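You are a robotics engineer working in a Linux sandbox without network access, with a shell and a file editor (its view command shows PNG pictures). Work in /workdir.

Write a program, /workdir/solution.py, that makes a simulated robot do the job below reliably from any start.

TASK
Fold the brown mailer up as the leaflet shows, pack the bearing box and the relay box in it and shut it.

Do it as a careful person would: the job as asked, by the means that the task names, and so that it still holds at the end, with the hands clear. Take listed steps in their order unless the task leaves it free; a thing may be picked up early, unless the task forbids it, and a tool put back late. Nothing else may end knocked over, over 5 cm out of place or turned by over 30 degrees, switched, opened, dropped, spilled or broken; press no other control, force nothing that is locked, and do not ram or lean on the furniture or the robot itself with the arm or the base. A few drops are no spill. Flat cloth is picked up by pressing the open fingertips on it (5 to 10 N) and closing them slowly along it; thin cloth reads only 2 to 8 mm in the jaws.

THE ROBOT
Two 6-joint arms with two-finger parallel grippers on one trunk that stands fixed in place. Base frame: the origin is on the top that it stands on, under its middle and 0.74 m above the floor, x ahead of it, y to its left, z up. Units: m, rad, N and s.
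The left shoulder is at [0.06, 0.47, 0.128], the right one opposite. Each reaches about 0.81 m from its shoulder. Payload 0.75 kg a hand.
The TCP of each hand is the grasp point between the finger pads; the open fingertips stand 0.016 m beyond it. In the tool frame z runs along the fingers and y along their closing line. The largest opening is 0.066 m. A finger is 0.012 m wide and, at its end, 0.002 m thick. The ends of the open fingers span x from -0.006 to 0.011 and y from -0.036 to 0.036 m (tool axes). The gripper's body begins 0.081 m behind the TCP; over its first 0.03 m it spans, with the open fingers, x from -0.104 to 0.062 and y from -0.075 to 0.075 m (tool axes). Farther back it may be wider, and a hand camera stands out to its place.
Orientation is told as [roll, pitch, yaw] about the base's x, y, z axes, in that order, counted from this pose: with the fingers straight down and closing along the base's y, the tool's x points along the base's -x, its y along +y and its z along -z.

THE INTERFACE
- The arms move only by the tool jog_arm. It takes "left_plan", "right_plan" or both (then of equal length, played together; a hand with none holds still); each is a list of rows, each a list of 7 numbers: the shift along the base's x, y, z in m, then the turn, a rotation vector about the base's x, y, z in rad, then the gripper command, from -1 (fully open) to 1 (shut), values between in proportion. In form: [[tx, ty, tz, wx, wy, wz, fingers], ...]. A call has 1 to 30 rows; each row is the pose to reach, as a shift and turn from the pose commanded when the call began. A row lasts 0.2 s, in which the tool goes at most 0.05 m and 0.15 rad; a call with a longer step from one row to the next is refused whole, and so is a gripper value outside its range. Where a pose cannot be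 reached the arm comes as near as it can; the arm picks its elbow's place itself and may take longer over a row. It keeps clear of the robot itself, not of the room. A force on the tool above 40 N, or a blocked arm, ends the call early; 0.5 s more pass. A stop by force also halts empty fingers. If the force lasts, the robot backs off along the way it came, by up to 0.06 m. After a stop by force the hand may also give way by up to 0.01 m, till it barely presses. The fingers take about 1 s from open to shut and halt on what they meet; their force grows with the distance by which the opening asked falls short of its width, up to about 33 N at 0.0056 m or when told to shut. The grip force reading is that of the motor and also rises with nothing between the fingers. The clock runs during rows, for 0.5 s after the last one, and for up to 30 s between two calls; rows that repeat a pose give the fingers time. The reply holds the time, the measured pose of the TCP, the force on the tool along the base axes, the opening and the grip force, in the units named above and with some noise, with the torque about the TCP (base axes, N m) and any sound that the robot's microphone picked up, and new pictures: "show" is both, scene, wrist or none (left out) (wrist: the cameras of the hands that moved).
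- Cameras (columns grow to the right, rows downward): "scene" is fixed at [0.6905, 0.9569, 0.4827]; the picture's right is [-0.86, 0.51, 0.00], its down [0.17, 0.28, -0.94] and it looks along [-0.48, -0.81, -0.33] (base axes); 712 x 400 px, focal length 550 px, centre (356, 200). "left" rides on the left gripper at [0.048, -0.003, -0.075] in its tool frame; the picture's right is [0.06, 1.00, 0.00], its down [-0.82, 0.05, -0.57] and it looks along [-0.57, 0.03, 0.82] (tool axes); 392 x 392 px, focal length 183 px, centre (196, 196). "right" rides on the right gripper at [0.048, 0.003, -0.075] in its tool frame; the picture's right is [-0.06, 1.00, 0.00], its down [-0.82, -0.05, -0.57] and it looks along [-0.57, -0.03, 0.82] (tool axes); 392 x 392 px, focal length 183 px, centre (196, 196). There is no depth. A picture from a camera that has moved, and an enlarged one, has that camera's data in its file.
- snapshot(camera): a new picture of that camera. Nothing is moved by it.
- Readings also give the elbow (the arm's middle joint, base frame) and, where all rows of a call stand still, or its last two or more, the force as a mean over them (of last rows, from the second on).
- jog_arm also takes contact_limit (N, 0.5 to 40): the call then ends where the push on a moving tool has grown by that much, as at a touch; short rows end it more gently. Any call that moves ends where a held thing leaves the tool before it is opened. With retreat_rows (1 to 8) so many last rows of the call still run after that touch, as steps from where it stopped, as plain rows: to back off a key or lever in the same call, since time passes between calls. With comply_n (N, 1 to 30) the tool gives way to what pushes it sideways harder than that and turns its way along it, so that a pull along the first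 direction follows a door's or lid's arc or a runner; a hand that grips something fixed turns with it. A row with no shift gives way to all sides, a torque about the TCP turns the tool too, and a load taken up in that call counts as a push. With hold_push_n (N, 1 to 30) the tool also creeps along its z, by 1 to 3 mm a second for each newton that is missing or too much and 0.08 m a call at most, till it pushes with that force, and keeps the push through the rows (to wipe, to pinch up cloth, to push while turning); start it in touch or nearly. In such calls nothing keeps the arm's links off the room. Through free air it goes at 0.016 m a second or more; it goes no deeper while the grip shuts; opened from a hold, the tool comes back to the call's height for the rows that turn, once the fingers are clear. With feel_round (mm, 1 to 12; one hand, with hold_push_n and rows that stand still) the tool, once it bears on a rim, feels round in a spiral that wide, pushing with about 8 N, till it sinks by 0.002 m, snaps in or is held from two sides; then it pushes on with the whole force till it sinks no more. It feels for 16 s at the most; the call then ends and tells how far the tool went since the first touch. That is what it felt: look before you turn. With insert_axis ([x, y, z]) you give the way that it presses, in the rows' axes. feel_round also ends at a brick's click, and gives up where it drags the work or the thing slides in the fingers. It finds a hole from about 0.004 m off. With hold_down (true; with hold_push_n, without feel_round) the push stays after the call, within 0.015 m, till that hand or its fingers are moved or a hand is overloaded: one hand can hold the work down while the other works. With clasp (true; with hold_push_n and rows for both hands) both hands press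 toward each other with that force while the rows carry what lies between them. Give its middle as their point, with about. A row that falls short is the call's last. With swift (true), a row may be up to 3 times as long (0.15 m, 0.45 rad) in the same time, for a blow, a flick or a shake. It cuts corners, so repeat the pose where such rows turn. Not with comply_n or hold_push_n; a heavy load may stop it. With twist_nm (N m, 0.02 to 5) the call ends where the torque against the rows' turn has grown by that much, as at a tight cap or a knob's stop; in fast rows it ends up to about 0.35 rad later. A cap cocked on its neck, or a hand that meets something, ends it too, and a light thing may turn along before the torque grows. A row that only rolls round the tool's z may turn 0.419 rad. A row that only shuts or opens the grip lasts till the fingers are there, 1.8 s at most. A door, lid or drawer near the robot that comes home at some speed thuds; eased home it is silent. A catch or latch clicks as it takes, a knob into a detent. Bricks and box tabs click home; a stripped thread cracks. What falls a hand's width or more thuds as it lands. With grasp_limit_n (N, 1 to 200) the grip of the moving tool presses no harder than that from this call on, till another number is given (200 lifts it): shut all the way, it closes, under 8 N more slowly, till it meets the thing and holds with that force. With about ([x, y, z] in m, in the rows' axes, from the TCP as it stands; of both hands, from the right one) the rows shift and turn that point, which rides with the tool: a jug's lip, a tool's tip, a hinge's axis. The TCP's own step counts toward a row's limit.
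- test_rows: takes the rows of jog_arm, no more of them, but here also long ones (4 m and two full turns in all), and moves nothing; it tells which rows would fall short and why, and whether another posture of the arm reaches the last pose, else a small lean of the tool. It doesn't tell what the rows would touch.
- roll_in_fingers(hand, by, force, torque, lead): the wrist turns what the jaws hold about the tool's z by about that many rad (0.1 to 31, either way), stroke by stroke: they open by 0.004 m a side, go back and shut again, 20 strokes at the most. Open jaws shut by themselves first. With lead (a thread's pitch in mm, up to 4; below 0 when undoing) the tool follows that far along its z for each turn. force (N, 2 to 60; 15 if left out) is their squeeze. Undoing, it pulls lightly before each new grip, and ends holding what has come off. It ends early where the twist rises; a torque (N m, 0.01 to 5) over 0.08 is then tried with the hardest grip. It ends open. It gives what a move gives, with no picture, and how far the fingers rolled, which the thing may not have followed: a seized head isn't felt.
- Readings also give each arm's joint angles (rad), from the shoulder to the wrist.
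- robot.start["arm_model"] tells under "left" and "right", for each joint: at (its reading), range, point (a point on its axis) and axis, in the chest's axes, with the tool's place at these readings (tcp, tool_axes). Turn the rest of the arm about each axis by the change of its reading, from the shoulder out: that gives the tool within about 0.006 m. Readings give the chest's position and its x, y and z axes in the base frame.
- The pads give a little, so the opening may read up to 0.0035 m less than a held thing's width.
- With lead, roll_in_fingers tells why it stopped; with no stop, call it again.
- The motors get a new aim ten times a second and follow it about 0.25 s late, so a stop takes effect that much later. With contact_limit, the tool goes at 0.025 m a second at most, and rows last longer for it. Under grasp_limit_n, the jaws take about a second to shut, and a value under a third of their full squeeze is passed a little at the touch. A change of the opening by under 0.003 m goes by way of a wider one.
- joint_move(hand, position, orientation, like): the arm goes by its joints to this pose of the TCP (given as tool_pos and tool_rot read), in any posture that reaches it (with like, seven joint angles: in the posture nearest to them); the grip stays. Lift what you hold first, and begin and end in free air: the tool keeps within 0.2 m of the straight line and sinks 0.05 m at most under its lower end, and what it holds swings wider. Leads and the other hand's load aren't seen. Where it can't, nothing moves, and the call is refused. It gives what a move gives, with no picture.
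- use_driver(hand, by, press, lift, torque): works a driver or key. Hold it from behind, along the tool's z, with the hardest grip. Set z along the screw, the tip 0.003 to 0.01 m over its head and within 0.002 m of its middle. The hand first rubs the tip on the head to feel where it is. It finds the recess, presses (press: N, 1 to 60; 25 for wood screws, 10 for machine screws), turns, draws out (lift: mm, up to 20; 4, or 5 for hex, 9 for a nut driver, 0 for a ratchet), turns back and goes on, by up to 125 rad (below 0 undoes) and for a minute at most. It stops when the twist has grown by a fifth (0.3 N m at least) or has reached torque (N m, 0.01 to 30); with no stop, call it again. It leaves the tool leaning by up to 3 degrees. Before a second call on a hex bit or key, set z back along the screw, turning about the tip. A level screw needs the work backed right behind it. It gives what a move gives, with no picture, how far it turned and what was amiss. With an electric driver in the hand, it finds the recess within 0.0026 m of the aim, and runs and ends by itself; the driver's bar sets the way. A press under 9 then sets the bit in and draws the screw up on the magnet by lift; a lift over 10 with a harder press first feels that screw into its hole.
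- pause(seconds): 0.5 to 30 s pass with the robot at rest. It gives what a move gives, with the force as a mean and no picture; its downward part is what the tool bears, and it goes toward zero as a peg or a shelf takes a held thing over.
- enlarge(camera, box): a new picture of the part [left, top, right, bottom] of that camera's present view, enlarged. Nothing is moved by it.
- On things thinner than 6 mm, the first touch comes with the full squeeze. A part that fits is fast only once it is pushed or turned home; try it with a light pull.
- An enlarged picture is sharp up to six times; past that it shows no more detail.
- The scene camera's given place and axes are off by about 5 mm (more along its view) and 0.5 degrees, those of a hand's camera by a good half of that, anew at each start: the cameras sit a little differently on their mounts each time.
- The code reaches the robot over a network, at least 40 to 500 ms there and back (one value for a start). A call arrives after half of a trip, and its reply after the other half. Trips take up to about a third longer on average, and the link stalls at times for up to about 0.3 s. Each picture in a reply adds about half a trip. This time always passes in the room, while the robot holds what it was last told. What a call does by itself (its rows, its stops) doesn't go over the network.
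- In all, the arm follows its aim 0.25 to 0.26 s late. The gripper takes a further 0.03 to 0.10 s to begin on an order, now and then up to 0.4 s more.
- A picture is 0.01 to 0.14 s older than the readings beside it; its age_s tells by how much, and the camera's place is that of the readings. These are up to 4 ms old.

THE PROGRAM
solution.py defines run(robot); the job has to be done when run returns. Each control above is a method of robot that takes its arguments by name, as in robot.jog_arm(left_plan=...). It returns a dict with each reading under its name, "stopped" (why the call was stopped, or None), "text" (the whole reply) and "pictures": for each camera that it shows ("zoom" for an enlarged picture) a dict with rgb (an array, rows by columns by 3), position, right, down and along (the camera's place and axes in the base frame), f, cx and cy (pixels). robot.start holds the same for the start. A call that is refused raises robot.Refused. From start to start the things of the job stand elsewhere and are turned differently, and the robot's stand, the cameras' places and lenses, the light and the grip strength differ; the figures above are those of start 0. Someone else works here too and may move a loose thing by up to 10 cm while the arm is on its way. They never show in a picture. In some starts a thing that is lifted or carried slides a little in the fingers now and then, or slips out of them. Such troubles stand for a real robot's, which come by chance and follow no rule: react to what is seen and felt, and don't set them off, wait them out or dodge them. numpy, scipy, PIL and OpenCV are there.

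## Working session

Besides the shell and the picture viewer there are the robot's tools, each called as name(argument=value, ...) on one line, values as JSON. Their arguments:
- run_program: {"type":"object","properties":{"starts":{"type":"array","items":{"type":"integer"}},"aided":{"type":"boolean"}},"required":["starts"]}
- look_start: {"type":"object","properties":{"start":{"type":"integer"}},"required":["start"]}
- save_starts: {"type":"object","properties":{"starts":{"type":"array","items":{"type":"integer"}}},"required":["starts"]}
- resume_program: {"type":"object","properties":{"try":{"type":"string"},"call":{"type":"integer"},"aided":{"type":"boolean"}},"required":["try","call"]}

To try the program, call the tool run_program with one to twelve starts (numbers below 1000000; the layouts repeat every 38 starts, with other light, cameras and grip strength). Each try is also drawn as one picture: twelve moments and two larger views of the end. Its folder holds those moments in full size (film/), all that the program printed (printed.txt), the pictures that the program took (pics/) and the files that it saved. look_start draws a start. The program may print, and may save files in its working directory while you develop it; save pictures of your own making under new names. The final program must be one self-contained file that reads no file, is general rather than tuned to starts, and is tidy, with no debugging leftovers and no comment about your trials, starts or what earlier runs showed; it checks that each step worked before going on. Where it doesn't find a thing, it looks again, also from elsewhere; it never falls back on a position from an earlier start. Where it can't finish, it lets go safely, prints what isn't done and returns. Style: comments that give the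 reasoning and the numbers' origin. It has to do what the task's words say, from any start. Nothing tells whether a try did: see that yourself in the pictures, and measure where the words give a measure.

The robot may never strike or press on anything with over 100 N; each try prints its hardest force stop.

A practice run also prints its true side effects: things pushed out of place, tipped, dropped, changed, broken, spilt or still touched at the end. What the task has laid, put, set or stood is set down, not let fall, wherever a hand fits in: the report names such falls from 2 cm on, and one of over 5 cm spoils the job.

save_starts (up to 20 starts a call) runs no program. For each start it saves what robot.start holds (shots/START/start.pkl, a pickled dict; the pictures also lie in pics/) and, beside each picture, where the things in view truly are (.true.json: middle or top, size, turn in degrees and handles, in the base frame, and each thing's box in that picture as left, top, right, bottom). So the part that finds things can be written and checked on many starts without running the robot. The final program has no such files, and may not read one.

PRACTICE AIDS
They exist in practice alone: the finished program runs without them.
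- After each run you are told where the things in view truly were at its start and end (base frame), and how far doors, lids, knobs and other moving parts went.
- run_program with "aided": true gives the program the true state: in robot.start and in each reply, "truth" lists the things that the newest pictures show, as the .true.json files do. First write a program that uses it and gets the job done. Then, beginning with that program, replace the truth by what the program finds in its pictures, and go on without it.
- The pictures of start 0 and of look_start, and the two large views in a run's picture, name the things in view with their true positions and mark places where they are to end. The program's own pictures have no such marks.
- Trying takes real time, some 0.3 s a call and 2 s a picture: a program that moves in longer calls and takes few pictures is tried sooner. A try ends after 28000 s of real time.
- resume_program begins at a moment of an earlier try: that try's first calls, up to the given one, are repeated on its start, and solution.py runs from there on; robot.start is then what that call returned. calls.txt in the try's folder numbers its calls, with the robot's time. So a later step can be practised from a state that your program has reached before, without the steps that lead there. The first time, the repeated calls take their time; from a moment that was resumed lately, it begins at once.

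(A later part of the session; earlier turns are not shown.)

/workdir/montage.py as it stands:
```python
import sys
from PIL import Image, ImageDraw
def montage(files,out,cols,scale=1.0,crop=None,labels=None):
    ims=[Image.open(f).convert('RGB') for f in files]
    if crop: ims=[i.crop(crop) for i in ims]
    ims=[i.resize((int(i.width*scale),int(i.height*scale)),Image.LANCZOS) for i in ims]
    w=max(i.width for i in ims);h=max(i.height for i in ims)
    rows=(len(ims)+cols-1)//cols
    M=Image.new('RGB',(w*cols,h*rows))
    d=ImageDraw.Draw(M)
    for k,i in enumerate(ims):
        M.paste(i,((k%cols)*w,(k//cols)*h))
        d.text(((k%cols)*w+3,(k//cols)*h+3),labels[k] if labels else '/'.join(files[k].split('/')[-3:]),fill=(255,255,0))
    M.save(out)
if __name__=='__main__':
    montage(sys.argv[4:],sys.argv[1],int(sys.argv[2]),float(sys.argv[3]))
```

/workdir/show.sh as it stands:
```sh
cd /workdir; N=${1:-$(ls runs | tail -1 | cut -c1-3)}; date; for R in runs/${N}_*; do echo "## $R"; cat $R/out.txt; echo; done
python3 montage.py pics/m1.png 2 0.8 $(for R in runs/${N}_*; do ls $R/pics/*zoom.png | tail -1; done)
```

run_program(starts=[40,44,45,46], aided=true)

```text
start 40: the program ran to its end; ended at 815 s after 426 calls; force stops 0; side effects: none; picture: runs/070_start40/film.png
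truly, at the start (base frame, m): brown mailer middle [0.16, -0.004, 0.002], turned 99.0 degrees; bearing box middle [0.03, -0.255, 0.008], turned -55.0 degrees; brown mailer inside top [0.156, -0.004, 0.003], turned 99.0 degrees; relay box middle [0.026, 0.191, 0.009], turned -130.0 degrees; brown mailer right front ear middle [0.223, 0.122, 0.002], turned to -0.0 degrees (shut 90.0, open 0.0); brown mailer front wall middle [0.242, 0.009, 0.002], turned to 0.0 degrees (shut 90.0, open 0.0); brown mailer left front ear middle [0.259, -0.103, 0.002], turned to -0.0 degrees (shut 90.0, open 0.0); brown mailer left wall top middle [0.184, -0.158, 0.002], turned to 0.0 degrees (shut 90.0, open 0.0); brown mailer left inner wall middle [0.189, -0.189, 0.002], turned to 0.0 degrees (shut 90.0, open 0.0); brown mailer right outer wall middle [0.14, 0.118, 0.002], turned to -0.0 degrees (shut 90.0, open 0.0); brown mailer left outer wall middle [0.179, -0.125, 0.002], turned to -0.0 degrees (shut 90.0, open 0.0); brown mailer right wall top middle [0.135, 0.15, 0.002], turned to 0.0 degrees (shut 90.0, open 0.0); brown mailer right inner wall middle [0.13, 0.182, 0.002], turned to 0.0 degrees (shut 90.0, open 0.0); brown mailer left back ear middle [0.097, -0.129, 0.002], turned to 0.0 degrees (shut 90.0, open 0.0); brown mailer right back ear middle [0.06, 0.095, 0.002], turned to 0.0 degrees (shut 90.0, open 0.0); brown mailer back wall middle [0.077, -0.017, 0.002], turned to -0.0 degrees (shut 90.0, open 0.0)
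truly, at the end (base frame, m): brown mailer left wall top middle [0.213, -0.093, 0.061], turned to 81.3 degrees (shut 90.0, open 0.0); brown mailer right wall top middle [0.229, 0.086, 0.061], turned to 85.1 degrees (shut 90.0, open 0.0); brown mailer left outer wall middle [0.212, -0.097, 0.031], turned to 89.6 degrees (shut 90.0, open 0.0); brown mailer left lid wing middle [0.211, -0.083, 0.037], turned to 94.4 degrees (shut 90.0, open 0.0); brown mailer left inner wall middle [0.213, -0.09, 0.033], turned to 97.9 degrees (shut 90.0, open 0.0); brown mailer right outer wall middle [0.23, 0.089, 0.031], turned to 89.5 degrees (shut 90.0, open 0.0); brown mailer right lid wing middle [0.226, 0.077, 0.037], turned to 94.3 degrees (shut 90.0, open 0.0); brown mailer right inner wall middle [0.229, 0.082, 0.032], turned to 94.2 degrees (shut 90.0, open 0.0); brown mailer lid middle [0.219, -0.003, 0.058], turned to 92.9 degrees (shut 90.0, open 0.0); brown mailer front wall middle [0.274, -0.009, 0.031], turned to 91.1 degrees (shut 90.0, open 0.0); brown mailer back wall middle [0.167, 0.001, 0.031], turned to 89.5 degrees (shut 90.0, open 0.0)
truly, parts that move: brown mailer right front ear turns from 90 (shut) to 0 (open) degrees: -0 at the start, -32.8 to 158.4 on the way, 89.5 at the end; brown mailer front wall turns from 90 (shut) to 0 (open) degrees: 0 at the start, 0 to 149.6 on the way, 91.1 at the end; brown mailer left front ear turns from 90 (shut) to 0 (open) degrees: -0 at the start, -32.8 to 158 on the way, 89.5 at the end; brown mailer left wall top turns from 90 (shut) to 0 (open) degrees: 0 at the start, 0 to 89.2 on the way, 81.3 at the end; brown mailer left inner wall turns from 90 (shut) to 0 (open) degrees: 0 at the start, 0 to 110.7 on the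 way, 97.9 at the end; brown mailer right outer wall turns from 90 (shut) to 0 (open) degrees: -0 at the start, -0.2 to 90.6 on the way, 89.5 at the end; brown mailer left outer wall turns from 90 (shut) to 0 (open) degrees: -0 at the start, -0.2 to 91 on the way, 89.6 at the end; brown mailer right wall top turns from 90 (shut) to 0 (open) degrees: 0 at the start, 0 to 98.4 on the way, 85.1 at the end

start 44: the program ran to its end; ended at 493 s after 258 calls; force stops 1, the hardest at 40 N; side effects: none; picture: runs/070_start44/film.png
truly, at the start (base frame, m): brown mailer middle [0.221, 0.021, 0.002], turned 107.0 degrees; bearing box middle [0.142, -0.189, 0.008], turned -39.0 degrees; brown mailer inside top [0.217, 0.02, 0.003], turned 107.0 degrees; relay box middle [0.014, 0.255, 0.009], turned -161.0 degrees; brown mailer left front ear middle [0.332, -0.064, 0.002], turned to -0.0 degrees (shut 90.0, open 0.0); brown mailer left outer wall middle [0.256, -0.097, 0.002], turned to -0.0 degrees (shut 90.0, open 0.0); brown mailer left wall top middle [0.266, -0.128, 0.002], turned to 0.0 degrees (shut 90.0, open 0.0); brown mailer front wall middle [0.3, 0.045, 0.002], turned to 0.0 degrees (shut 90.0, open 0.0); brown mailer right front ear middle [0.266, 0.153, 0.002], turned to -0.0 degrees (shut 90.0, open 0.0); brown mailer left inner wall middle [0.276, -0.159, 0.002], turned to 0.0 degrees (shut 90.0, open 0.0); brown mailer left back ear middle [0.175, -0.112, 0.002], turned to 0.0 degrees (shut 90.0, open 0.0); brown mailer right wall top middle [0.175, 0.17, 0.002], turned to 0.0 degrees (shut 90.0, open 0.0); brown mailer right inner wall middle [0.166, 0.201, 0.002], turned to 0.0 degrees (shut 90.0, open 0.0); brown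 mailer right outer wall middle [0.185, 0.138, 0.002], turned to -0.0 degrees (shut 90.0, open 0.0); brown mailer back wall middle [0.141, -0.004, 0.002], turned to -0.0 degrees (shut 90.0, open 0.0); brown mailer left lid wing middle [0.092, -0.127, 0.002], turned to 0.0 degrees (shut 90.0, open 0.0)
truly, at the end (base frame, m): brown mailer middle [0.217, -0.008, 0.002], turned 96.0 degrees; bearing box middle [0.147, -0.276, 0.008], turned -37.0 degrees; brown mailer inside top [0.213, -0.009, 0.003], turned 96.0 degrees; relay box middle [0.014, 0.255, 0.009], turned -161.0 degrees; brown mailer right wall top middle [0.208, 0.082, 0.061], turned to 86.2 degrees (shut 90.0, open 0.0); brown mailer right front ear middle [0.24, 0.085, 0.031], turned to 89.4 degrees (shut 90.0, open 0.0); brown mailer right outer wall middle [0.207, 0.085, 0.031], turned to 89.5 degrees (shut 90.0, open 0.0); brown mailer right inner wall middle [0.208, 0.078, 0.032], turned to 93.1 degrees (shut 90.0, open 0.0); brown mailer right back ear middle [0.174, 0.078, 0.032], turned to 89.4 degrees (shut 90.0, open 0.0); brown mailer left lid wing middle [0.161, -0.118, 0.113], turned to 0.6 degrees (shut 90.0, open 0.0); brown mailer left inner wall middle [0.227, -0.112, 0.071], turned to 44.8 degrees (shut 90.0, open 0.0); brown mailer right lid wing middle [0.14, 0.088, 0.113], turned to 0.4 degrees (shut 90.0, open 0.0); brown mailer left wall top middle [0.23, -0.136, 0.052], turned to 49.4 degrees (shut 90.0, open 0.0); brown mailer front wall middle [0.272, -0.003, 0.031], turned to 86.3 degrees (shut 90.0, open 0.0); brown mailer left outer wall middle [0.228, -0.119, 0.025], turned to 52.2 degrees (shut 90.0, open 0.0); brown mailer left back ear middle [0.192, -0.102, 0.032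], turned to 87.2 degrees (shut 90.0, open 0.0)
truly, parts that move: brown mailer left front ear turns from 90 (shut) to 0 (open) degrees: -0 at the start, -30.7 to 158.9 on the way, 89.3 at the end; brown mailer left outer wall turns from 90 (shut) to 0 (open) degrees: -0 at the start, -0.2 to 92.1 on the way, 52.2 at the end; brown mailer left wall top turns from 90 (shut) to 0 (open) degrees: 0 at the start, 0 to 87.2 on the way, 49.4 at the end; brown mailer front wall turns from 90 (shut) to 0 (open) degrees: 0 at the start, 0 to 149.1 on the way, 86.3 at the end; brown mailer right front ear turns from 90 (shut) to 0 (open) degrees: -0 at the start, -30.7 to 157.3 on the way, 89.4 at the end; brown mailer left inner wall turns from 90 (shut) to 0 (open) degrees: 0 at the start, 0 to 79.8 on the way, 44.8 at the end; brown mailer left back ear turns from 90 (shut) to 0 (open) degrees: 0 at the start, 0 to 172 on the way, 87.2 at the end; brown mailer right wall top turns from 90 (shut) to 0 (open) degrees: 0 at the start, 0 to 98.2 on the way, 86.2 at the end

start 45: the program ran to its end; ended at 485 s after 222 calls; force stops 2, the hardest at 40 N; side effects: spares mailer left back ear is still touched; picture: runs/070_start45/film.png
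truly, at the start (base frame, m): brown mailer middle [0.238, -0.049, 0.002], turned 91.0 degrees; bearing box middle [0.104, -0.296, 0.008], turned -76.0 degrees; brown mailer inside top [0.234, -0.049, 0.003], turned 91.0 degrees; relay box middle [0.088, 0.269, 0.009], turned -176.0 degrees; brown mailer right front ear middle [0.319, 0.065, 0.002], turned to -0.0 degrees (shut 90.0, open 0.0); brown mailer right outer wall middle [0.237, 0.074, 0.002], turned to -0.0 degrees (shut 90.0, open 0.0); brown mailer front wall middle [0.321, -0.048, 0.002], turned to 0.0 degrees (shut 90.0, open 0.0); brown mailer right wall top middle [0.237, 0.107, 0.002], turned to 0.0 degrees (shut 90.0, open 0.0); brown mailer right inner wall middle [0.236, 0.139, 0.002], turned to 0.0 degrees (shut 90.0, open 0.0); brown mailer left front ear middle [0.321, -0.162, 0.002], turned to -0.0 degrees (shut 90.0, open 0.0); brown mailer left outer wall middle [0.239, -0.172, 0.002], turned to -0.0 degrees (shut 90.0, open 0.0); brown mailer right back ear middle [0.155, 0.064, 0.002], turned to 0.0 degrees (shut 90.0, open 0.0); brown mailer left wall top middle [0.239, -0.205, 0.002], turned to 0.0 degrees (shut 90.0, open 0.0); brown mailer left inner wall middle [0.24, -0.237, 0.002], turned to 0.0 degrees (shut 90.0, open 0.0); brown mailer back wall middle [0.154, -0.05, 0.002], turned to -0.0 degrees (shut 90.0, open 0.0); brown mailer left back ear middle [0.157, -0.163, 0.002], turned to 0.0 degrees (shut 90.0, open 0.0)
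truly, at the end (base frame, m): brown mailer middle [0.231, 0.002, 0.003], turned 89.0 degrees; bearing box middle [0.104, -0.296, 0.008], turned -76.0 degrees; relay box middle [0.088, 0.269, 0.009], turned -176.0 degrees; brown mailer left back ear middle [0.198, -0.087, 0.031], turned to 91.3 degrees (shut 90.0, open 0.0); brown mailer left front ear middle [0.261, -0.088, 0.031], turned to 94.0 degrees (shut 90.0, open 0.0); brown mailer left outer wall middle [0.229, -0.121, 0.002], turned to 1.2 degrees (shut 90.0, open 0.0); brown mailer left lid wing middle [0.169, -0.102, 0.113], turned to 0.6 degrees (shut 90.0, open 0.0); brown mailer left wall top middle [0.228, -0.154, 0.002], turned to 0.3 degrees (shut 90.0, open 0.0); brown mailer right lid wing middle [0.174, 0.105, 0.117], turned to 0.5 degrees (shut 90.0, open 0.0); brown mailer right inner wall middle [0.234, 0.104, 0.075], turned to 38.8 degrees (shut 90.0, open 0.0); brown mailer back wall middle [0.176, 0.003, 0.033], turned to 86.9 degrees (shut 90.0, open 0.0); brown mailer right wall top middle [0.234, 0.13, 0.056], turned to 54.5 degrees (shut 90.0, open 0.0); brown mailer left inner wall middle [0.227, -0.185, 0.01], turned to 16.4 degrees (shut 90.0, open 0.0); brown mailer front wall middle [0.287, 0.0, 0.032], turned to 87.5 degrees (shut 90.0, open 0.0); brown mailer lid middle [0.171, 0.001, 0.115], turned to 0.1 degrees (shut 90.0, open 0.0); brown mailer right outer wall middle [0.234, 0.113, 0.029], turned to 52.1 degrees (shut 90.0, open 0.0)
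truly, parts that move: brown mailer right front ear turns from 90 (shut) to 0 (open) degrees: -0 at the start, -24.4 to 158.6 on the way, 89.1 at the end; brown mailer right outer wall turns from 90 (shut) to 0 (open) degrees: -0 at the start, -0.2 to 91.2 on the way, 52.1 at the end; brown mailer front wall turns from 90 (shut) to 0 (open) degrees: 0 at the start, 0 to 146.8 on the way, 87.5 at the end; brown mailer right wall top turns from 90 (shut) to 0 (open) degrees: 0 at the start, 0 to 94 on the way, 54.5 at the end; brown mailer right inner wall turns from 90 (shut) to 0 (open) degrees: 0 at the start, 0 to 69.6 on the way, 38.8 at the end; brown mailer left front ear turns from 90 (shut) to 0 (open) degrees: -0 at the start, -24.4 to 157.7 on the way, 94 at the end; brown mailer left outer wall turns from 90 (shut) to 0 (open) degrees: -0 at the start, -0.2 to 1.5 on the way, 1.2 at the end; brown mailer right back ear turns from 90 (shut) to 0 (open) degrees: 0 at the start, 0 to 172 on the way, 89 at the end

start 46: the program ran to its end; ended at 851 s after 432 calls; force stops 0; side effects: none; picture: runs/070_start46/film.png
truly, at the start (base frame, m): brown mailer middle [0.195, -0.059, 0.002], turned 77.0 degrees; bearing box middle [0.026, -0.217, 0.008], turned 175.0 degrees; brown mailer inside top [0.191, -0.058, 0.003], turned 77.0 degrees; relay box middle [0.277, 0.245, 0.009], turned 84.0 degrees; brown mailer left front ear middle [0.249, -0.188, 0.002], turned to -0.0 degrees (shut 90.0, open 0.0); brown mailer right front ear middle [0.3, 0.034, 0.002], turned to -0.0 degrees (shut 90.0, open 0.0); brown mailer right inner wall middle [0.237, 0.125, 0.002], turned to 0.0 degrees (shut 90.0, open 0.0); brown mailer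 front wall middle [0.276, -0.077, 0.002], turned to 0.0 degrees (shut 90.0, open 0.0); brown mailer right wall top middle [0.23, 0.093, 0.002], turned to 0.0 degrees (shut 90.0, open 0.0); brown mailer right outer wall middle [0.222, 0.061, 0.002], turned to -0.0 degrees (shut 90.0, open 0.0); brown mailer left outer wall middle [0.167, -0.178, 0.002], turned to -0.0 degrees (shut 90.0, open 0.0); brown mailer left wall top middle [0.16, -0.211, 0.002], turned to 0.0 degrees (shut 90.0, open 0.0); brown mailer left inner wall middle [0.153, -0.242, 0.002], turned to 0.0 degrees (shut 90.0, open 0.0); brown mailer right back ear middle [0.14, 0.071, 0.002], turned to 0.0 degrees (shut 90.0, open 0.0); brown mailer left back ear middle [0.089, -0.151, 0.002], turned to 0.0 degrees (shut 90.0, open 0.0); brown mailer back wall middle [0.113, -0.04, 0.002], turned to -0.0 degrees (shut 90.0, open 0.0)
truly, at the end (base frame, m): brown mailer middle [0.208, -0.008, 0.002], turned 83.0 degrees; brown mailer left wall top middle [0.197, -0.097, 0.061], turned to 82.2 degrees (shut 90.0, open 0.0); brown mailer right wall top middle [0.218, 0.082, 0.061], turned to 83.1 degrees (shut 90.0, open 0.0); brown mailer left outer wall middle [0.196, -0.101, 0.031], turned to 89.6 degrees (shut 90.0, open 0.0); brown mailer left lid wing middle [0.195, -0.087, 0.037], turned to 94.6 degrees (shut 90.0, open 0.0); brown mailer left inner wall middle [0.197, -0.093, 0.032], turned to 97.0 degrees (shut 90.0, open 0.0); brown mailer right outer wall middle [0.219, 0.085, 0.031], turned to 89.6 degrees (shut 90.0, open 0.0); brown mailer right lid wing middle [0.215, 0.072, 0.037], turned to 95.0 degrees (shut 90.0, open 0.0); brown mailer right inner wall middle [0.218, 0.078, 0.032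], turned to 96.1 degrees (shut 90.0, open 0.0); brown mailer lid middle [0.205, -0.007, 0.058], turned to 93.0 degrees (shut 90.0, open 0.0); brown mailer front wall middle [0.261, -0.014, 0.031], turned to 91.3 degrees (shut 90.0, open 0.0); brown mailer tuck flap middle [0.258, -0.014, 0.03], turned to 86.4 degrees (shut 90.0, open 0.0); brown mailer back wall middle [0.154, -0.001, 0.031], turned to 89.3 degrees (shut 90.0, open 0.0); leaflet middle [-0.195, 0.087, 0.133], turned 92.0 degrees
truly, parts that move: brown mailer left front ear turns from 90 (shut) to 0 (open) degrees: -0 at the start, -27.8 to 158.2 on the way, 89.5 at the end; brown mailer right front ear turns from 90 (shut) to 0 (open) degrees: -0 at the start, -27.8 to 156.9 on the way, 89.5 at the end; brown mailer right inner wall turns from 90 (shut) to 0 (open) degrees: 0 at the start, 0 to 110.4 on the way, 96.1 at the end; brown mailer front wall turns from 90 (shut) to 0 (open) degrees: 0 at the start, 0 to 148.3 on the way, 91.3 at the end; brown mailer right wall top turns from 90 (shut) to 0 (open) degrees: 0 at the start, 0 to 98.1 on the way, 83.1 at the end; brown mailer right outer wall turns from 90 (shut) to 0 (open) degrees: -0 at the start, -0.2 to 90.6 on the way, 89.6 at the end; brown mailer left outer wall turns from 90 (shut) to 0 (open) degrees: -0 at the start, -0.2 to 91.5 on the way, 89.6 at the end; brown mailer left wall top turns from 90 (shut) to 0 (open) degrees: 0 at the start, 0 to 87.5 on the way, 82.2 at the end
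```

```bash
cd /workdir && sh show.sh
```

```text
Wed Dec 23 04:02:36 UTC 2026
## runs/070_start40
cal [-0.3  2.9] 0.1 [ -3  -8  19  -2 -18 -52] [ 1.5  1.4 -5. ] [-14 -20  17  54 -18 -12] [ 0.6 -0.   1.1]
ok0@24 ok1@59 ok2@88 ok3@136 ok4@184 ok5@204 ok6@231 ok7@262 ok8@267 ok9@327 ok10@378 ok11@387 ok12@398 ok13@409 ok14@423 DONE t=814

## runs/070_start44
cal [ 2.  -2.5] 0.2 [-46 -11   7 100  11  -1] [-1.7 -0.4  0.9] [ -1  -5  11  -8 -23  59] [ 0.3 -2.9  6. ]
ok0@24 ok1@57 ok2@86 ok3@134 ok4@182 ok5@202 ok6@229   !! 249 right_side:1340/roll_side:1310 ['stopped in row 3 (right hand): the force on the tool passed its limit at 40 N (the reading']
FAILED 7 roll the right side wall 257 Failed('the tabs of a side wall are not in their slots')

## runs/070_start45
cal [-5.8  1.5] -0.1 [-7 -3  5 -3 42 -2] [ 0.1 -1.9  4.8] [ 19   2  -1 -37  17  27] [ 0.7  3.8 -2.7]
ok0@24 ok1@50   !! 68 scoop_front:1167/against_holder:1159 ['stopped in row 7 (left hand): the force on the tool passed its limit at 40 N (the readings']
ok2@79 ok3@127 ok4@175 ok5@195   !! 213 left_side:1331/roll_side:1310 ['stopped in row 4 (left hand): the force on the tool passed its limit at 40 N (the readings']
FAILED 6 roll the left side wall 221 Failed('the tabs of a side wall are not in their slots')

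## runs/070_start46
cal [-1.7  0.4] 0.2 [  5  -8   1 -20  11   9] [ 0.3 -1.4  1.7] [-2 -5  5  1  6 38] [-2.6 -1.  -2.2]
ok0@24 ok1@67 ok2@96 ok3@144 ok4@192 ok5@212 ok6@239 ok7@271 ok8@286 ok9@333 ok10@384 ok11@393 ok12@404 ok13@415 ok14@429 DONE t=851
```

```bash
cd /workdir && for s in 44 45; do echo "## $s"; grep -B3 -A7 'roll_side:1305' runs/070_start$s/log.txt | cut -c1-210 | sed 's/[a-z]*_side:13[0-9]*\///'; done; grep -B4 -A4 '^68 ' runs/070_start45/log.txt | cut -c1-200;  tail -5 runs/070_start45/log.txt | cut -c1-200; for s in 40 46; do echo "## $s"; grep -E 'roll_side:13(06|08|09|10|11)' runs/070_start$s/log.txt | cut -c1-210 | sed 's/[a-z]*_side:13[0-9]*\///'; done
```

```text
## 44
212 look:790/stand_back:783 +[153 -16 128] e[ 1  0 -2] F[-11  -6   2] w66 | 
look 214 q0.58 0s M(218 5 93) outer+=48 inner+=22 err(1.0 -0.2 -0.0) bear-:94/87
look 216 q0.56 0s M(218 5 93) back=87 err(0.9 -0.4 -0.0) bear-:94/87
217 roll_side:1305 +[176  13  79] e[1 3 1] F[-1 -2  6] w32 | 
218 roll_side:1306 +[96  7 72] e[ 1 -3  0] F[9 5 3] w32 | inner+=21 outer+=90
219 roll_side:1308 +[76  7 55] e[-2 -3  1] F[9 4 3] w32 | fear+=91 top+=98 inner+=31 outer+=89 bear+=92 dM(-2 -3 -1) t0
220 roll_side:1310 +[71 10 24] e[-1  0  2] F[-2 -1  6] w32 | fear+=90 inner+=61 bear+=89
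221 roll_side:1311 +[82 10 25] e[-2  0  4] F[-11  -6   3] w14 | top+=73 inner+=99
222 roll_side:1313 +[90  9 24] e[ 0 -1  3] F[10  3  0] w8 | top+=70 inner+=110
223 roll_side:1314 +[90  9 16] e[ 0 -1  4] F[ 8  3 22] w9 | top+=81 inner+=100 !!
224 roll_side:1315 +[89  6 15] e[ 0 -2 -1] F[-4 -2 -5] w26 | inner+=98
--
242 raise_side:1282 -[167  -3 118] e[-1  2 -4] F[-10  -8  -1] w40 | outer-=48 top-=1 inner-=16
243 look:790/stand_back:783 -[163   6 130] e[0 0 0] F[-9 -7  2] w66 | 
look 245 q0.57 0s M(221 2 92) outer-=48 inner-=19 err(-1.1 -1.0 -0.2) top+:90/86
246 roll_side:1305 -[176  11  81] e[1 1 3] F[-1 -2  5] w33 | bear-=91
247 roll_side:1306 -[95  9 70] e[ 0 -1 -2] F[9 7 2] w32 | outer-=90
248 roll_side:1308 -[82  7 63] e[ 4 -3  9] F[25 10 20] w30 | fear-=133 outer-=92 top-=84 inner-=12 bear-=108
249 roll_side:1310 -[80  6 64] e[ 8 -4 42] F[-10  -6   0] w32 | fear-=122 top-=81 inner-=15 bear-=103 dM(2 -1 0) t0 !!
250 roll_side:1311 -[79  7 34] e[-5 -3 13] F[-13  -7   3] w16 | fear-=89 outer-=89 top-=87 inner-=78 bear-=89 dM(-2 -1 -1) t0
251 roll_side:1313 -[86  7 34] e[-4 -3 13] F[0 0 4] w16 | inner-=79
252 roll_side:1314 -[84  7 23] e[-6 -3 11] F[ 3  2 18] w19 | top-=86
253 roll_side:1315 -[84  5 30] e[-1 -1  7] F[6 2 0] w29 | top-=81 inner-=71 dM(-5 -2 -0) t1
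## 45
205 look:790/stand_back:783 +[150 -13 129] e[ 0 -1 -1] F[-11  -7   2] w66 |  dM(0 0 0) t1
look 207 q0.49 0s M(220 6 92) outer+=50 inner+=17 err(-2.0 0.4 0.4) bear-:95/88
look 209 q0.49 0s M(220 7 92) back=87 err(-1.8 0.0 0.4) bear-:95/88
210 roll_side:1305 +[175  11  79] e[0 1 1] F[-1 -1  6] w32 |  dM(0 0 0) t1
211 roll_side:1306 +[96  9 71] e[ 1 -1 -1] F[12  6  0] w32 | outer+=90 dM(-1 -1 -1) t1
212 roll_side:1308 +[82  2 63] e[ 4 -8  9] F[22  6 18] w30 | fear+=112 top+=91 inner+=8 bear+=112 bear-=92 dM(-4 -4 -2) t0
213 roll_side:1310 +[80  0 63] e[  8 -10  41] F[-7 -4  5] w32 | inner+=10 dM(-2 -1 -1) t0 !!
214 roll_side:1311 +[76  9 37] e[-8 -1 16] F[-12  -5   7] w17 | fear+=89 outer+=89 top+=94 inner+=68 bear+=89
215 roll_side:1313 +[82  8 36] e[-8 -2 15] F[4 2 4] w17 | 
216 roll_side:1314 +[81  9 27] e[-9 -1 15] F[ 0  0 23] w20 | inner+=70
217 roll_side:1315 +[79  8 36] e[-2  0  8] F[5 3 0] w26 | top+=91 inner+=60 dM(1 0 -0) t1
64 scoop_front:1164/press:757 -[60 29  3] e[ 0  1 -1] F[-4 -1 13] w0 | 
65 scoop_front:1164/press:759 -[60 29  3] e[0 0 0] F[-4 -4 23] w0 | 
66 fold_front:1130/scoop_front:1165 +[  33 -121   40] e[ 1 -1  4] F[12 12  0] w36 | 
67 fold_front:1130/scoop_front:1166 +[  30 -120    8] e[-2  0  2] F[-2 -4  5] w36 | 
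68 scoop_front:1167/against_holder:1159 +[  34 -100   10] e[  2 -26 -26] F[12 11  3] w41 -[60 29  3] e[0 0 0] F[3 1 2] w0 |  !!
69 scoop_front:1169/against_holder:1159 +[ 32 -84  39] e[  0 -10   3] F[ 6  5 -6] w5 -[62 30  4] e[2 1 1] F[-1  0 11] w0 | front=46 back=2 dM(-2 2 -0) t2
70 scoop_front:1171/lift:764 -[59 28 40] e[-3 -2  6] F[ 0  0 -8] w0 |  dM(-1 1 -0) t2
71 fold_front:1130/scoop_front:1172 -[167  13 107] e[-3 -2  7] F[-10  -6  -1] w0 | front=45 dM(0 0 -0) t3
72 fold_front:1135 +[ 27 -24  29] e[-5 -3  5] F[ 0  2 17] w3 | fear+=-10 front=142 fear-=-10 back=0 dM(-6 -8 -0) t0
216 left_side:1331/roll_side:1314 +[81  9 27] e[-9 -1 15] F[ 0  0 23] w20 | inner+=70
217 left_side:1331/roll_side:1315 +[79  8 36] e[-2  0  8] F[5 3 0] w26 | top+=91 inner+=60 dM(1 0 -0) t1
218 left_side:1331/roll_side:1316 +[86  1 90] e[-2 -2  5] F[-2  0 -7] w25 | outer+=56 top+=57 inner+=39 outer-=2 dM(1 1 1) t1
219 look:790/stand_back:783 +[151  -7 136] e[-3 -1  6] F[-11  -7   2] w66 | top+=54 dM(0 0 -0) t1
look 221 q0.45 0s M(225 3 89) outer+=53 top+=81 inner+=7 err(0.0 -0.2 0.4) top+:81/54 inner+:7/39 bear-:95/91
## 40
220 roll_side:1306 +[95 11 74] e[0 1 2] F[9 5 0] w32 | outer+=88 inner+=20 dM(-1 -2 -1) t0
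221 roll_side:1308 +[76 10 56] e[-2  0  2] F[9 4 4] w32 | fear+=94 outer+=90 top+=97 inner+=29
222 roll_side:1310 +[69 13 23] e[-3  3  1] F[-3 -1  6] w32 | fear+=92 inner+=59 bear+=92
223 roll_side:1311 +[80 12 24] e[-4  2  3] F[-10  -5   2] w15 | fear+=89 top+=76 inner+=95 bear+=89
249 roll_side:1306 -[95 10 75] e[0 0 3] F[9 7 1] w32 | top-=3 inner-=18 outer-=90
250 roll_side:1308 -[74  9 60] e[-4 -1  6] F[9 4 6] w32 | fear-=105 top-=82 inner-=31 bear-=97
251 roll_side:1310 -[71 13 25] e[-1  3  3] F[-2 -2  6] w32 | fear-=90 top-=89 inner-=69 bear-=90
252 roll_side:1311 -[81 13 25] e[-3  3  4] F[-10  -6   3] w15 | fear-=92 top-=73 inner-=98
## 46
228 roll_side:1306 +[96  8 73] e[ 1 -2  1] F[11  5  2] w32 | top+=4 outer+=91 bear-=88
229 roll_side:1308 +[76  8 55] e[-2 -2  1] F[8 4 2] w33 | fear+=89 inner+=32 top+=97 outer+=88 bear+=89 bear-=90 dM(-3 -3 -2) t0
230 roll_side:1310 +[71 12 24] e[-1  2  2] F[-1  0  5] w33 | inner+=62
231 roll_side:1311 +[81 11 25] e[-3  1  4] F[-7 -3  0] w14 | inner+=98 top+=74
257 roll_side:1306 -[96  9 73] e[ 1 -1  1] F[9 5 1] w32 | outer-=90 inner-=21
258 roll_side:1308 -[77  8 61] e[-1 -2  7] F[12  5 11] w32 | fear-=116 top-=76 inner-=30 bear-=101
259 roll_side:1310 -[71 11 24] e[-1  1  2] F[-2 -2  6] w33 | fear-=90 outer-=89 top-=88 inner-=69 bear-=89
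260 roll_side:1311 -[85 11 24] e[1 1 3] F[-1 -1  0] w17 | inner+=97 top-=70 inner-=103 !!
261 roll_side:1311 +[89 -9 65] e[-1  0  0] F[-1 -3  4] w0 -[84 10 24] e[0 0 3] F[-9 -6 -5] w13 | 
```

```bash
cd /workdir && for R in $(grep -l -E 'top\+=(6|7|8|9)[0-9]' runs/0[0-4]*/log.txt runs/0[0-4]*/out.txt runs/0[0-4]*/printed.txt 2>/dev/null | head -12); do echo $R $(grep -c . $R); done; ls runs/020_* | head -20
```

```text
runs/038_start15/out.txt 13
runs/040_start15/out.txt 8
runs/041_start15/out.txt 9
runs/046_start15/out.txt 9
runs/047_start15/out.txt 17
runs/048_start15/out.txt 18
runs/049_start15/out.txt 21
calls.txt
film
film.png
log.pkl
out.txt
pics
printed.txt
solution.py
state_drag_14.pkl
```

```bash
cd /workdir && for n in 038 040 041 046 047 048 049; do echo "## $n"; grep -E 'top\+=' runs/${n}_start15/out.txt | cut -c1-190; done
```

```text
## 038
140 light +[90.5 -3.1 36.4] aim[90 -3 33] F[-1  0 -6] w10 | back=91 bear-=91 fear+=90 fear-=89 front=82 inner+=122 outer+=90 top+=54 | M [ 0 -1] 0 t1
141 slide +[91.2 -5.2 21.9] aim[90 -3 30] F[-4 -2 16] w9 | back=91 bear-=91 fear+=90 fear-=89 front=82 inner+=120 outer+=90 top+=59 | M [ 0 -2] -1 t0
142 relax +[91.2 -5.1 21.8] aim[91 -5 22] F[-2 -1  2] w8 | back=91 bear-=91 fear+=89 fear-=89 front=82 inner+=119 outer+=90 top+=59 | M [ 0 -2] -1 t0
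143 off +[89.7 -4.  78.2] aim[89 -3 80] F[-14  -9  -1] w0 | back=91 bear-=91 fear+=90 fear-=89 inner+=102 outer+=89 top+=45 | M [ 0 -2] -1 t0
145 press top +[87.2 -3.3 66.1] aim[88 -3 63] F[ 3  0 29] w0 | back=91 bear-=91 fear+=89 fear-=89 front=82 inner+=89 outer+=89 top+=71 | M [ 0 -2] -1 t0
147 off +[80.3 -3.5 74.2] aim[80 -3 75] F[-13  -8  -1] w39 | back=91 bear-=91 fear+=89 fear-=89 inner+=84 outer+=89 top+=58 | M [ 0 -3] -1 t0
148 squeeze +[90.8 -5.8 31.2] aim[90 -3 28] F[-10  -7   3] w8 | back=91 bear-=92 fear+=90 fear-=89 front=82 inner+=120 outer+=90 top+=58 | M [ 0 -4] -1 t0
149 off +[89.5 -3.5 78.6] aim[89 -3 80] F[-14  -9  -1] w0 | back=91 bear-=92 fear+=89 fear-=89 inner+=96 outer+=90 top+=57 | M [ 0 -4] -1 t0
151 press top +[87.1 -3.3 65.6] aim[88 -3 63] F[-3 -3 31] w0 | back=91 bear-=92 fear+=89 fear-=89 inner+=85 outer+=89 top+=73 | M [ 0 -4] -1 t0
153 off +[80.7 -3.4 74.5] aim[80 -3 75] F[-14  -8  -1] w40 | back=91 bear-=92 fear+=89 fear-=89 inner+=81 outer+=88 top+=64 | M [ 0 -4] -1 t0
154 squeeze +[90.7 -5.3 32.1] aim[90 -3 28] F[-11  -7   3] w8 | back=91 bear-=92 fear+=90 fear-=89 front=82 inner+=120 outer+=90 top+=59 | M [ 0 -5] -2 t0
155 off +[148.5  -2.9 108.7] aim[150  -3 110] F[-11  -7  -1] w30 | back=91 bear-=92 fear+=90 fear-=89 front=82 inner+=95 outer+=89 top+=57 | M [ 0 -5] -2 t0
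## 040
159 squeeze +[90.9 -3.  36.5] aim[90 -3 38] F[-12  -7  -1] w9 | back=91 bear-=92 fear+=90 fear-=89 front=82 inner+=120 outer+=90 top+=58 | M [0 0] 0 t0
160 let go -[ 45.2 -64.6  83.1] aim[ 45 -64  86] F[-8 -6 -3] w30 | back=91 bear-=91 fear+=90 fear-=89 front=82 inner+=119 outer+=90 top+=59 | M [ 0 -1] 0 t0
162 front -[ 47.4 -52.5  34.5] aim[ 45 -52  35] F[-11 -10   6] w4 | back=91 bear-=91 fear+=90 fear-=89 front=83 inner+=119 outer+=90 top+=59 | M [-1  5] -2 t0
163 slide +[90.8 -3.1 27.2] aim[91 -2 35] F[-1  0 18] w9 | back=81 bear-=91 fear+=89 fear-=89 front=90 inner+=112 outer+=90 top+=67 | M [0 0] 0 t0
165 relax +[91.1 -3.3 26.7] aim[91 -3 27] F[-4 -1  6] w8 | back=81 bear+=89 bear-=91 fear+=89 fear-=89 front=90 inner+=112 outer+=90 top+=67 | M [0 0] 0 t0
166 off +[89.2 -3.9 77.6] aim[89 -3 80] F[-14  -9  -2] w0 | back=49 bear+=75 bear-=91 fear+=89 fear-=89 front=91 inner+=67 outer+=53 top+=37 | M [-1  0] 1 t0
168 press top +[77.3 -4.3 74.5] aim[88 -3 63] F[-4 -1 34] w0 | back=48 bear+=88 bear-=91 fear+=89 fear-=89 front=91 inner+=81 outer+=64 top+=23 | M [-1  0] 1 t0
## 041
159 near +[82.9 -3.6 34.6] aim[84 -3 33] F[-10  -5  -1] w20 | back=91 bear-=92 fear+=89 fear-=89 front=82 inner+=114 outer+=90 top+=58 | M [0 0] 0 t0
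160 squeeze +[83.9 -4.5 36.4] aim[85 -3 33] F[12  7  0] w10 | back=91 bear-=92 fear+=90 fear-=89 front=82 inner+=120 outer+=90 top+=59 | M [0 0] 0 t1
161 slide +[84.1 -5.4 34.5] aim[84 -5 35] F[14  9 11] w11 | back=91 bear-=92 fear+=90 fear-=89 front=82 inner+=119 outer+=90 top+=60 | M [ 0 -1] 0 t0
162 slide +[83.7 -8.8 27.6] aim[84 -5 33] F[ 8  5 15] w11 | back=91 bear-=92 fear+=90 fear-=89 front=82 inner+=118 outer+=90 top+=60 | M [-1 -2] -1 t0
163 slide +[ 83.5 -12.3  15. ] aim[84 -9 27] F[12  7 15] w12 | back=91 bear-=93 fear+=90 fear-=89 front=82 inner+=118 outer+=90 top+=61 | M [-1 -3] -1 t0
165 open +[ 72.6 -13.7  14. ] aim[ 74 -12  15] F[ 9  7 -2] w33 | back=91 bear-=93 fear+=89 fear-=89 front=81 inner+=107 outer+=90 top+=59 | M [-1 -3] -2 t0
166 off +[40.3 -5.8 90.6] aim[40 -6 91] F[12  7 -2] w60 | back=91 bear-=93 fear+=89 fear-=89 front=81 inner+=90 outer+=89 top+=57 | M [-1 -3] -2 t0
## 046
137 in +[94.6  6.6 73.8] aim[95  8 74] F[12  6  3] w0 | back=92 bear+=93 bear-=88 fear+=90 fear-=89 inner+=20 inner-=14 outer+=90 top+=4 wing+=-2 | M [0 0] 0 t0
138 in +[89.5  6.4 72.2] aim[87  8 73] F[16  4  5] w0 | fear+=93 inner+=32 top+=23 | M [0 0] 0 t0
139 in +[84.6  5.8 69.9] aim[82  8 69] F[18  5  8] w0 | top+=46 wing+=-5 | M [0 0] 0 t0
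140 in +[81.8  5.3 68.6] aim[80  8 64] F[18  4 12] w0 | bear+=98 fear+=97 top+=54 wing+=-1 | M [0 0] 0 t0
141 in +[77.5  4.9 65.9] aim[80  8 59] F[14  4 13] w0 | inner+=34 top+=65 | M [0 0] 0 t0
142 in +[75.3  5.1 59.9] aim[80  8 55] F[-1 -2 16] w0 | bear+=94 fear+=93 front=88 inner+=57 top+=66 | M [0 0] 0 t0
145 held +[75.6  9.9 53. ] aim[80  8 52] F[-4 -1  7] w0 | inner+=67 top+=73 | M [0 0] 0 t0
## 047
148 open +[54.7  2.9 73.2] aim[60  3 66] F[-13  -4   4] w37 | inner+=48 outer+=79 top+=65 | M [0 0] 0 t0
149 down +[52.2  1.6 72.1] aim[52  2 72] F[-3  0  1] w41 | bear+=90 inner+=44 outer+=77 top+=71 | M [1 0] 0 t0
150 close +[50.4  2.5 65.1] aim[50  2 65] F[-3 -1  3] w30 | fear+=106 front=91 inner+=55 outer+=85 top+=67 | M [1 0] 0 t0
151 close +[58.3  5.3 47.7] aim[74  3 20] F[-5  2 30] w23 | back=91 bear-=85 fear+=89 front=89 inner+=70 outer+=89 top+=92 | M [5 1] 1 t0
152 close +[64.7  7.  37.4] aim[79  3 20] F[-21  -4  13] w15 | bear-=81 inner+=65 top+=89 | M [8 3] 3 t0
154 squeeze +[81.7  5.9 32.6] aim[90  3 20] F[-9  0  9] w0 | back=89 inner+=68 top+=88 | M [9 3] 4 t0
155 off +[130.    0.6 110.1] aim[130   0 110] F[-11  -6   1] w0 | back=87 bear+=88 bear-=77 inner+=45 outer+=46 top+=50 | M [14 14] 10 t1
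## 048
137 in +[95.   4.6 74.4] aim[95  6 74] F[12  6  2] w32 | back=92 bear+=93 bear-=88 fear+=90 fear-=89 inner+=20 inner-=14 outer+=90 top+=4 wing+=-2 | M [0 0] 0 t0
138 over +[72.2  3.1 57.9] aim[75  6 54] F[9 3 6] w32 | fear+=94 inner+=54 top+=65 | M [0 0] 0 t0
142 close +[72.9  1.8 20.1] aim[72  6 18] F[9 3 2] w18 | bear-=91 inner+=105 top+=62 | M [-1 -2] -1 t0
150 off +[129.5   0.2 109.3] aim[130   0 110] F[-11  -5   1] w0 | bear-=87 inner+=68 outer+=51 top+=36 | M [2 1] 1 t1
## 049
137 in +[99.7  6.2 74.7] aim[99  6 74] F[10  5  1] w0 | back=92 bear+=93 bear-=88 fear+=89 fear-=89 inner+=21 inner-=14 outer+=88 top+=2 | M [0 0] 0 t0
138 over +[87.5  5.2 70.4] aim[87  6 68] F[14  4  6] w0 | fear+=92 inner+=38 outer+=90 top+=37 wing+=-4 | M [0 0] 0 t0
139 press 12 +[84.9  5.1 66.1] aim[86  6 63] F[ 2 -2 22] w0 | inner+=27 top+=65 wing+=-1 | M [0 0] 0 t0
140 press 18 +[85.   5.1 65.9] aim[86  6 63] F[ 4 -1 26] w0 | top+=67 | M [0 0] 0 t0
141 press 24 +[85.1  5.  65.6] aim[86  6 63] F[ 6  0 30] w0 | inner+=25 top+=69 | M [0 0] 0 t0
142 held +[85.8  5.1 65.1] aim[86  6 63] F[ 6  0 32] w0 | inner+=23 outer+=88 top+=75 | M [0 0] 0 t0
143 off +[151.9   6.8 129.2] aim[150   6 130] F[-7 -5 -1] w0 | front=89 lid=-14 top+=68 | M [0 0] 0 t0
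146 in +[95.   7.1 72.3] aim[95  6 72] F[9 3 0] w32 | inner+=21 outer+=86 top+=52 | M [ 0 -1] 0 t0
147 over +[72.4  4.7 58. ] aim[75  6 54] F[9 3 6] w33 | inner+=49 outer+=90 top+=69 | M [ 0 -1] 0 t0
155 off +[128.6  -1.2 109.8] aim[130   0 110] F[-10  -6   0] w0 | inner+=83 outer+=87 top+=58 | M [ 0 -3] -1 t0
```

```bash
cd /workdir && sed -n '/== 2/,/== 3/p' runs/070_start45/log.txt | cut -c1-170 | sed 's/fold_front:1[0-9]*\///' | grep -v -E 'press:|lift:'; sed -n '/== 5/,/== 6/p' runs/070_start45/log.txt | tail -9 | cut -c1-200; python3 - <<'E'
from PIL import Image
im=Image.open('runs/070_start45/film.png');im.crop((0,600,1280,1000)).save('pics/m1.png')
E
```

```text
== 2 fold the front wall
54 pinch_up:1110 +[ 43 -49   3] e[-2 -1  0] F[-8 -9 18] w64 | 
55 pinch_up:1112 +[ 43 -51   4] e[-2 -3  0] F[-6 -4 23] w57 | front=44
56 pinch_up:1115 +[ 44 -53   3] e[-1 -5  0] F[ 4 -1 16] w64 | front=17 dM(0 2 -0) t0
58 look:790/stand_back:783 +[161  19 127] e[-2  3 -3] F[-11  -5   0] w66 -[156  21 134] e[-1  0  4] F[2 1 0] w66 | 
look 61 q0.55 0s M(236 -3 91) front=16 err(0.3 0.2 0.2) 
62 scoop_front:1163 +[  80 -101   72] e[ 0 -1  2] F[10  9 -2] w40 -[59 27 59] e[-1 -1 -1] F[10  4  2] w0 | 
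66 scoop_front:1165 +[  33 -121   40] e[ 1 -1  4] F[12 12  0] w36 | 
67 scoop_front:1166 +[  30 -120    8] e[-2  0  2] F[-2 -4  5] w36 | 
68 scoop_front:1167/against_holder:1159 +[  34 -100   10] e[  2 -26 -26] F[12 11  3] w41 -[60 29  3] e[0 0 0] F[3 1 2] w0 |  !!
69 scoop_front:1169/against_holder:1159 +[ 32 -84  39] e[  0 -10   3] F[ 6  5 -6] w5 -[62 30  4] e[2 1 1] F[-1  0 11] w0 | front=46 back=2 dM(-2 2 -0) t2
71 scoop_front:1172 -[167  13 107] e[-3 -2  7] F[-10  -6  -1] w0 | front=45 dM(0 0 -0) t3
72 fold_front:1135 +[ 27 -24  29] e[-5 -3  5] F[ 0  2 17] w3 | fear+=-10 front=142 fear-=-10 back=0 dM(-6 -8 -0) t0
73 wait:675 | fear+=-24 front=147 fear-=-24
74 fold_front:1139 +[ 29 -60  96] e[-3 -6  4] F[-2 -2 -8] w30 | fear+=-11 front=88 fear-=-11 dM(3 -0 -1) t0
75 look:790/stand_back:783 +[160   7 138] e[-3 -5  8] F[-11  -5   2] w66 -[152  19 137] e[-4 -1  7] F[-2 -2 -6] w66 | 
look 78 q0.54 0s M(243 -9 91) front=87 fear+=-11 fear-=-12 err(-0.1 -0.5 0.7) 
79 wait:675 | 
== 3 fold the left ears
187 raise_back:1257 +[ 52 -25  36] e[  7 -96   1] F[ -8 -18   2] w2 -[91 93 46] e[  0 -61   8] F[13 10 -1] w2 | front=93 back=27 bear-=88 dM(6 27 4) t3
188 raise_back:1257 +[51 59 36] e[  7 -11   1] F[ -3 -12   2] w2 -[ 91 153  45] e[ 1 -1  7] F[17 11 12] w2 | back=59 dM(3 83 -0) t0
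189 raise_back:1259 +[ 49 -56  37] e[4 0 0] F[ 6  1 -2] w2 -[93 18 35] e[ 3 -9 -2] F[13  6 18] w2 | front=91 back=86 bear-=86 dM(4 -0 1) t0
190 raise_back:1260 +[ 49 -58  36] e[ 0 -2  0] F[-12  -8  -1] w2 -[93 15 32] e[ 0 -3 -3] F[10  7 16] w2 | front=89 back=91
191 raise_back:1261 +[ 69 -56  82] e[ 0  0 -5] F[-1  1 -7] w36 | 
192 look:790/stand_back:783 +[153  -9 128] e[ 0  0 -2] F[-10  -8   0] w66 | 
look 194 q0.57 0s M(217 9 94) back=91 lid=0 err(0.0 0.3 0.8) bear-:96/87
195 wait:675 | 
== 6 roll the left side wall
```

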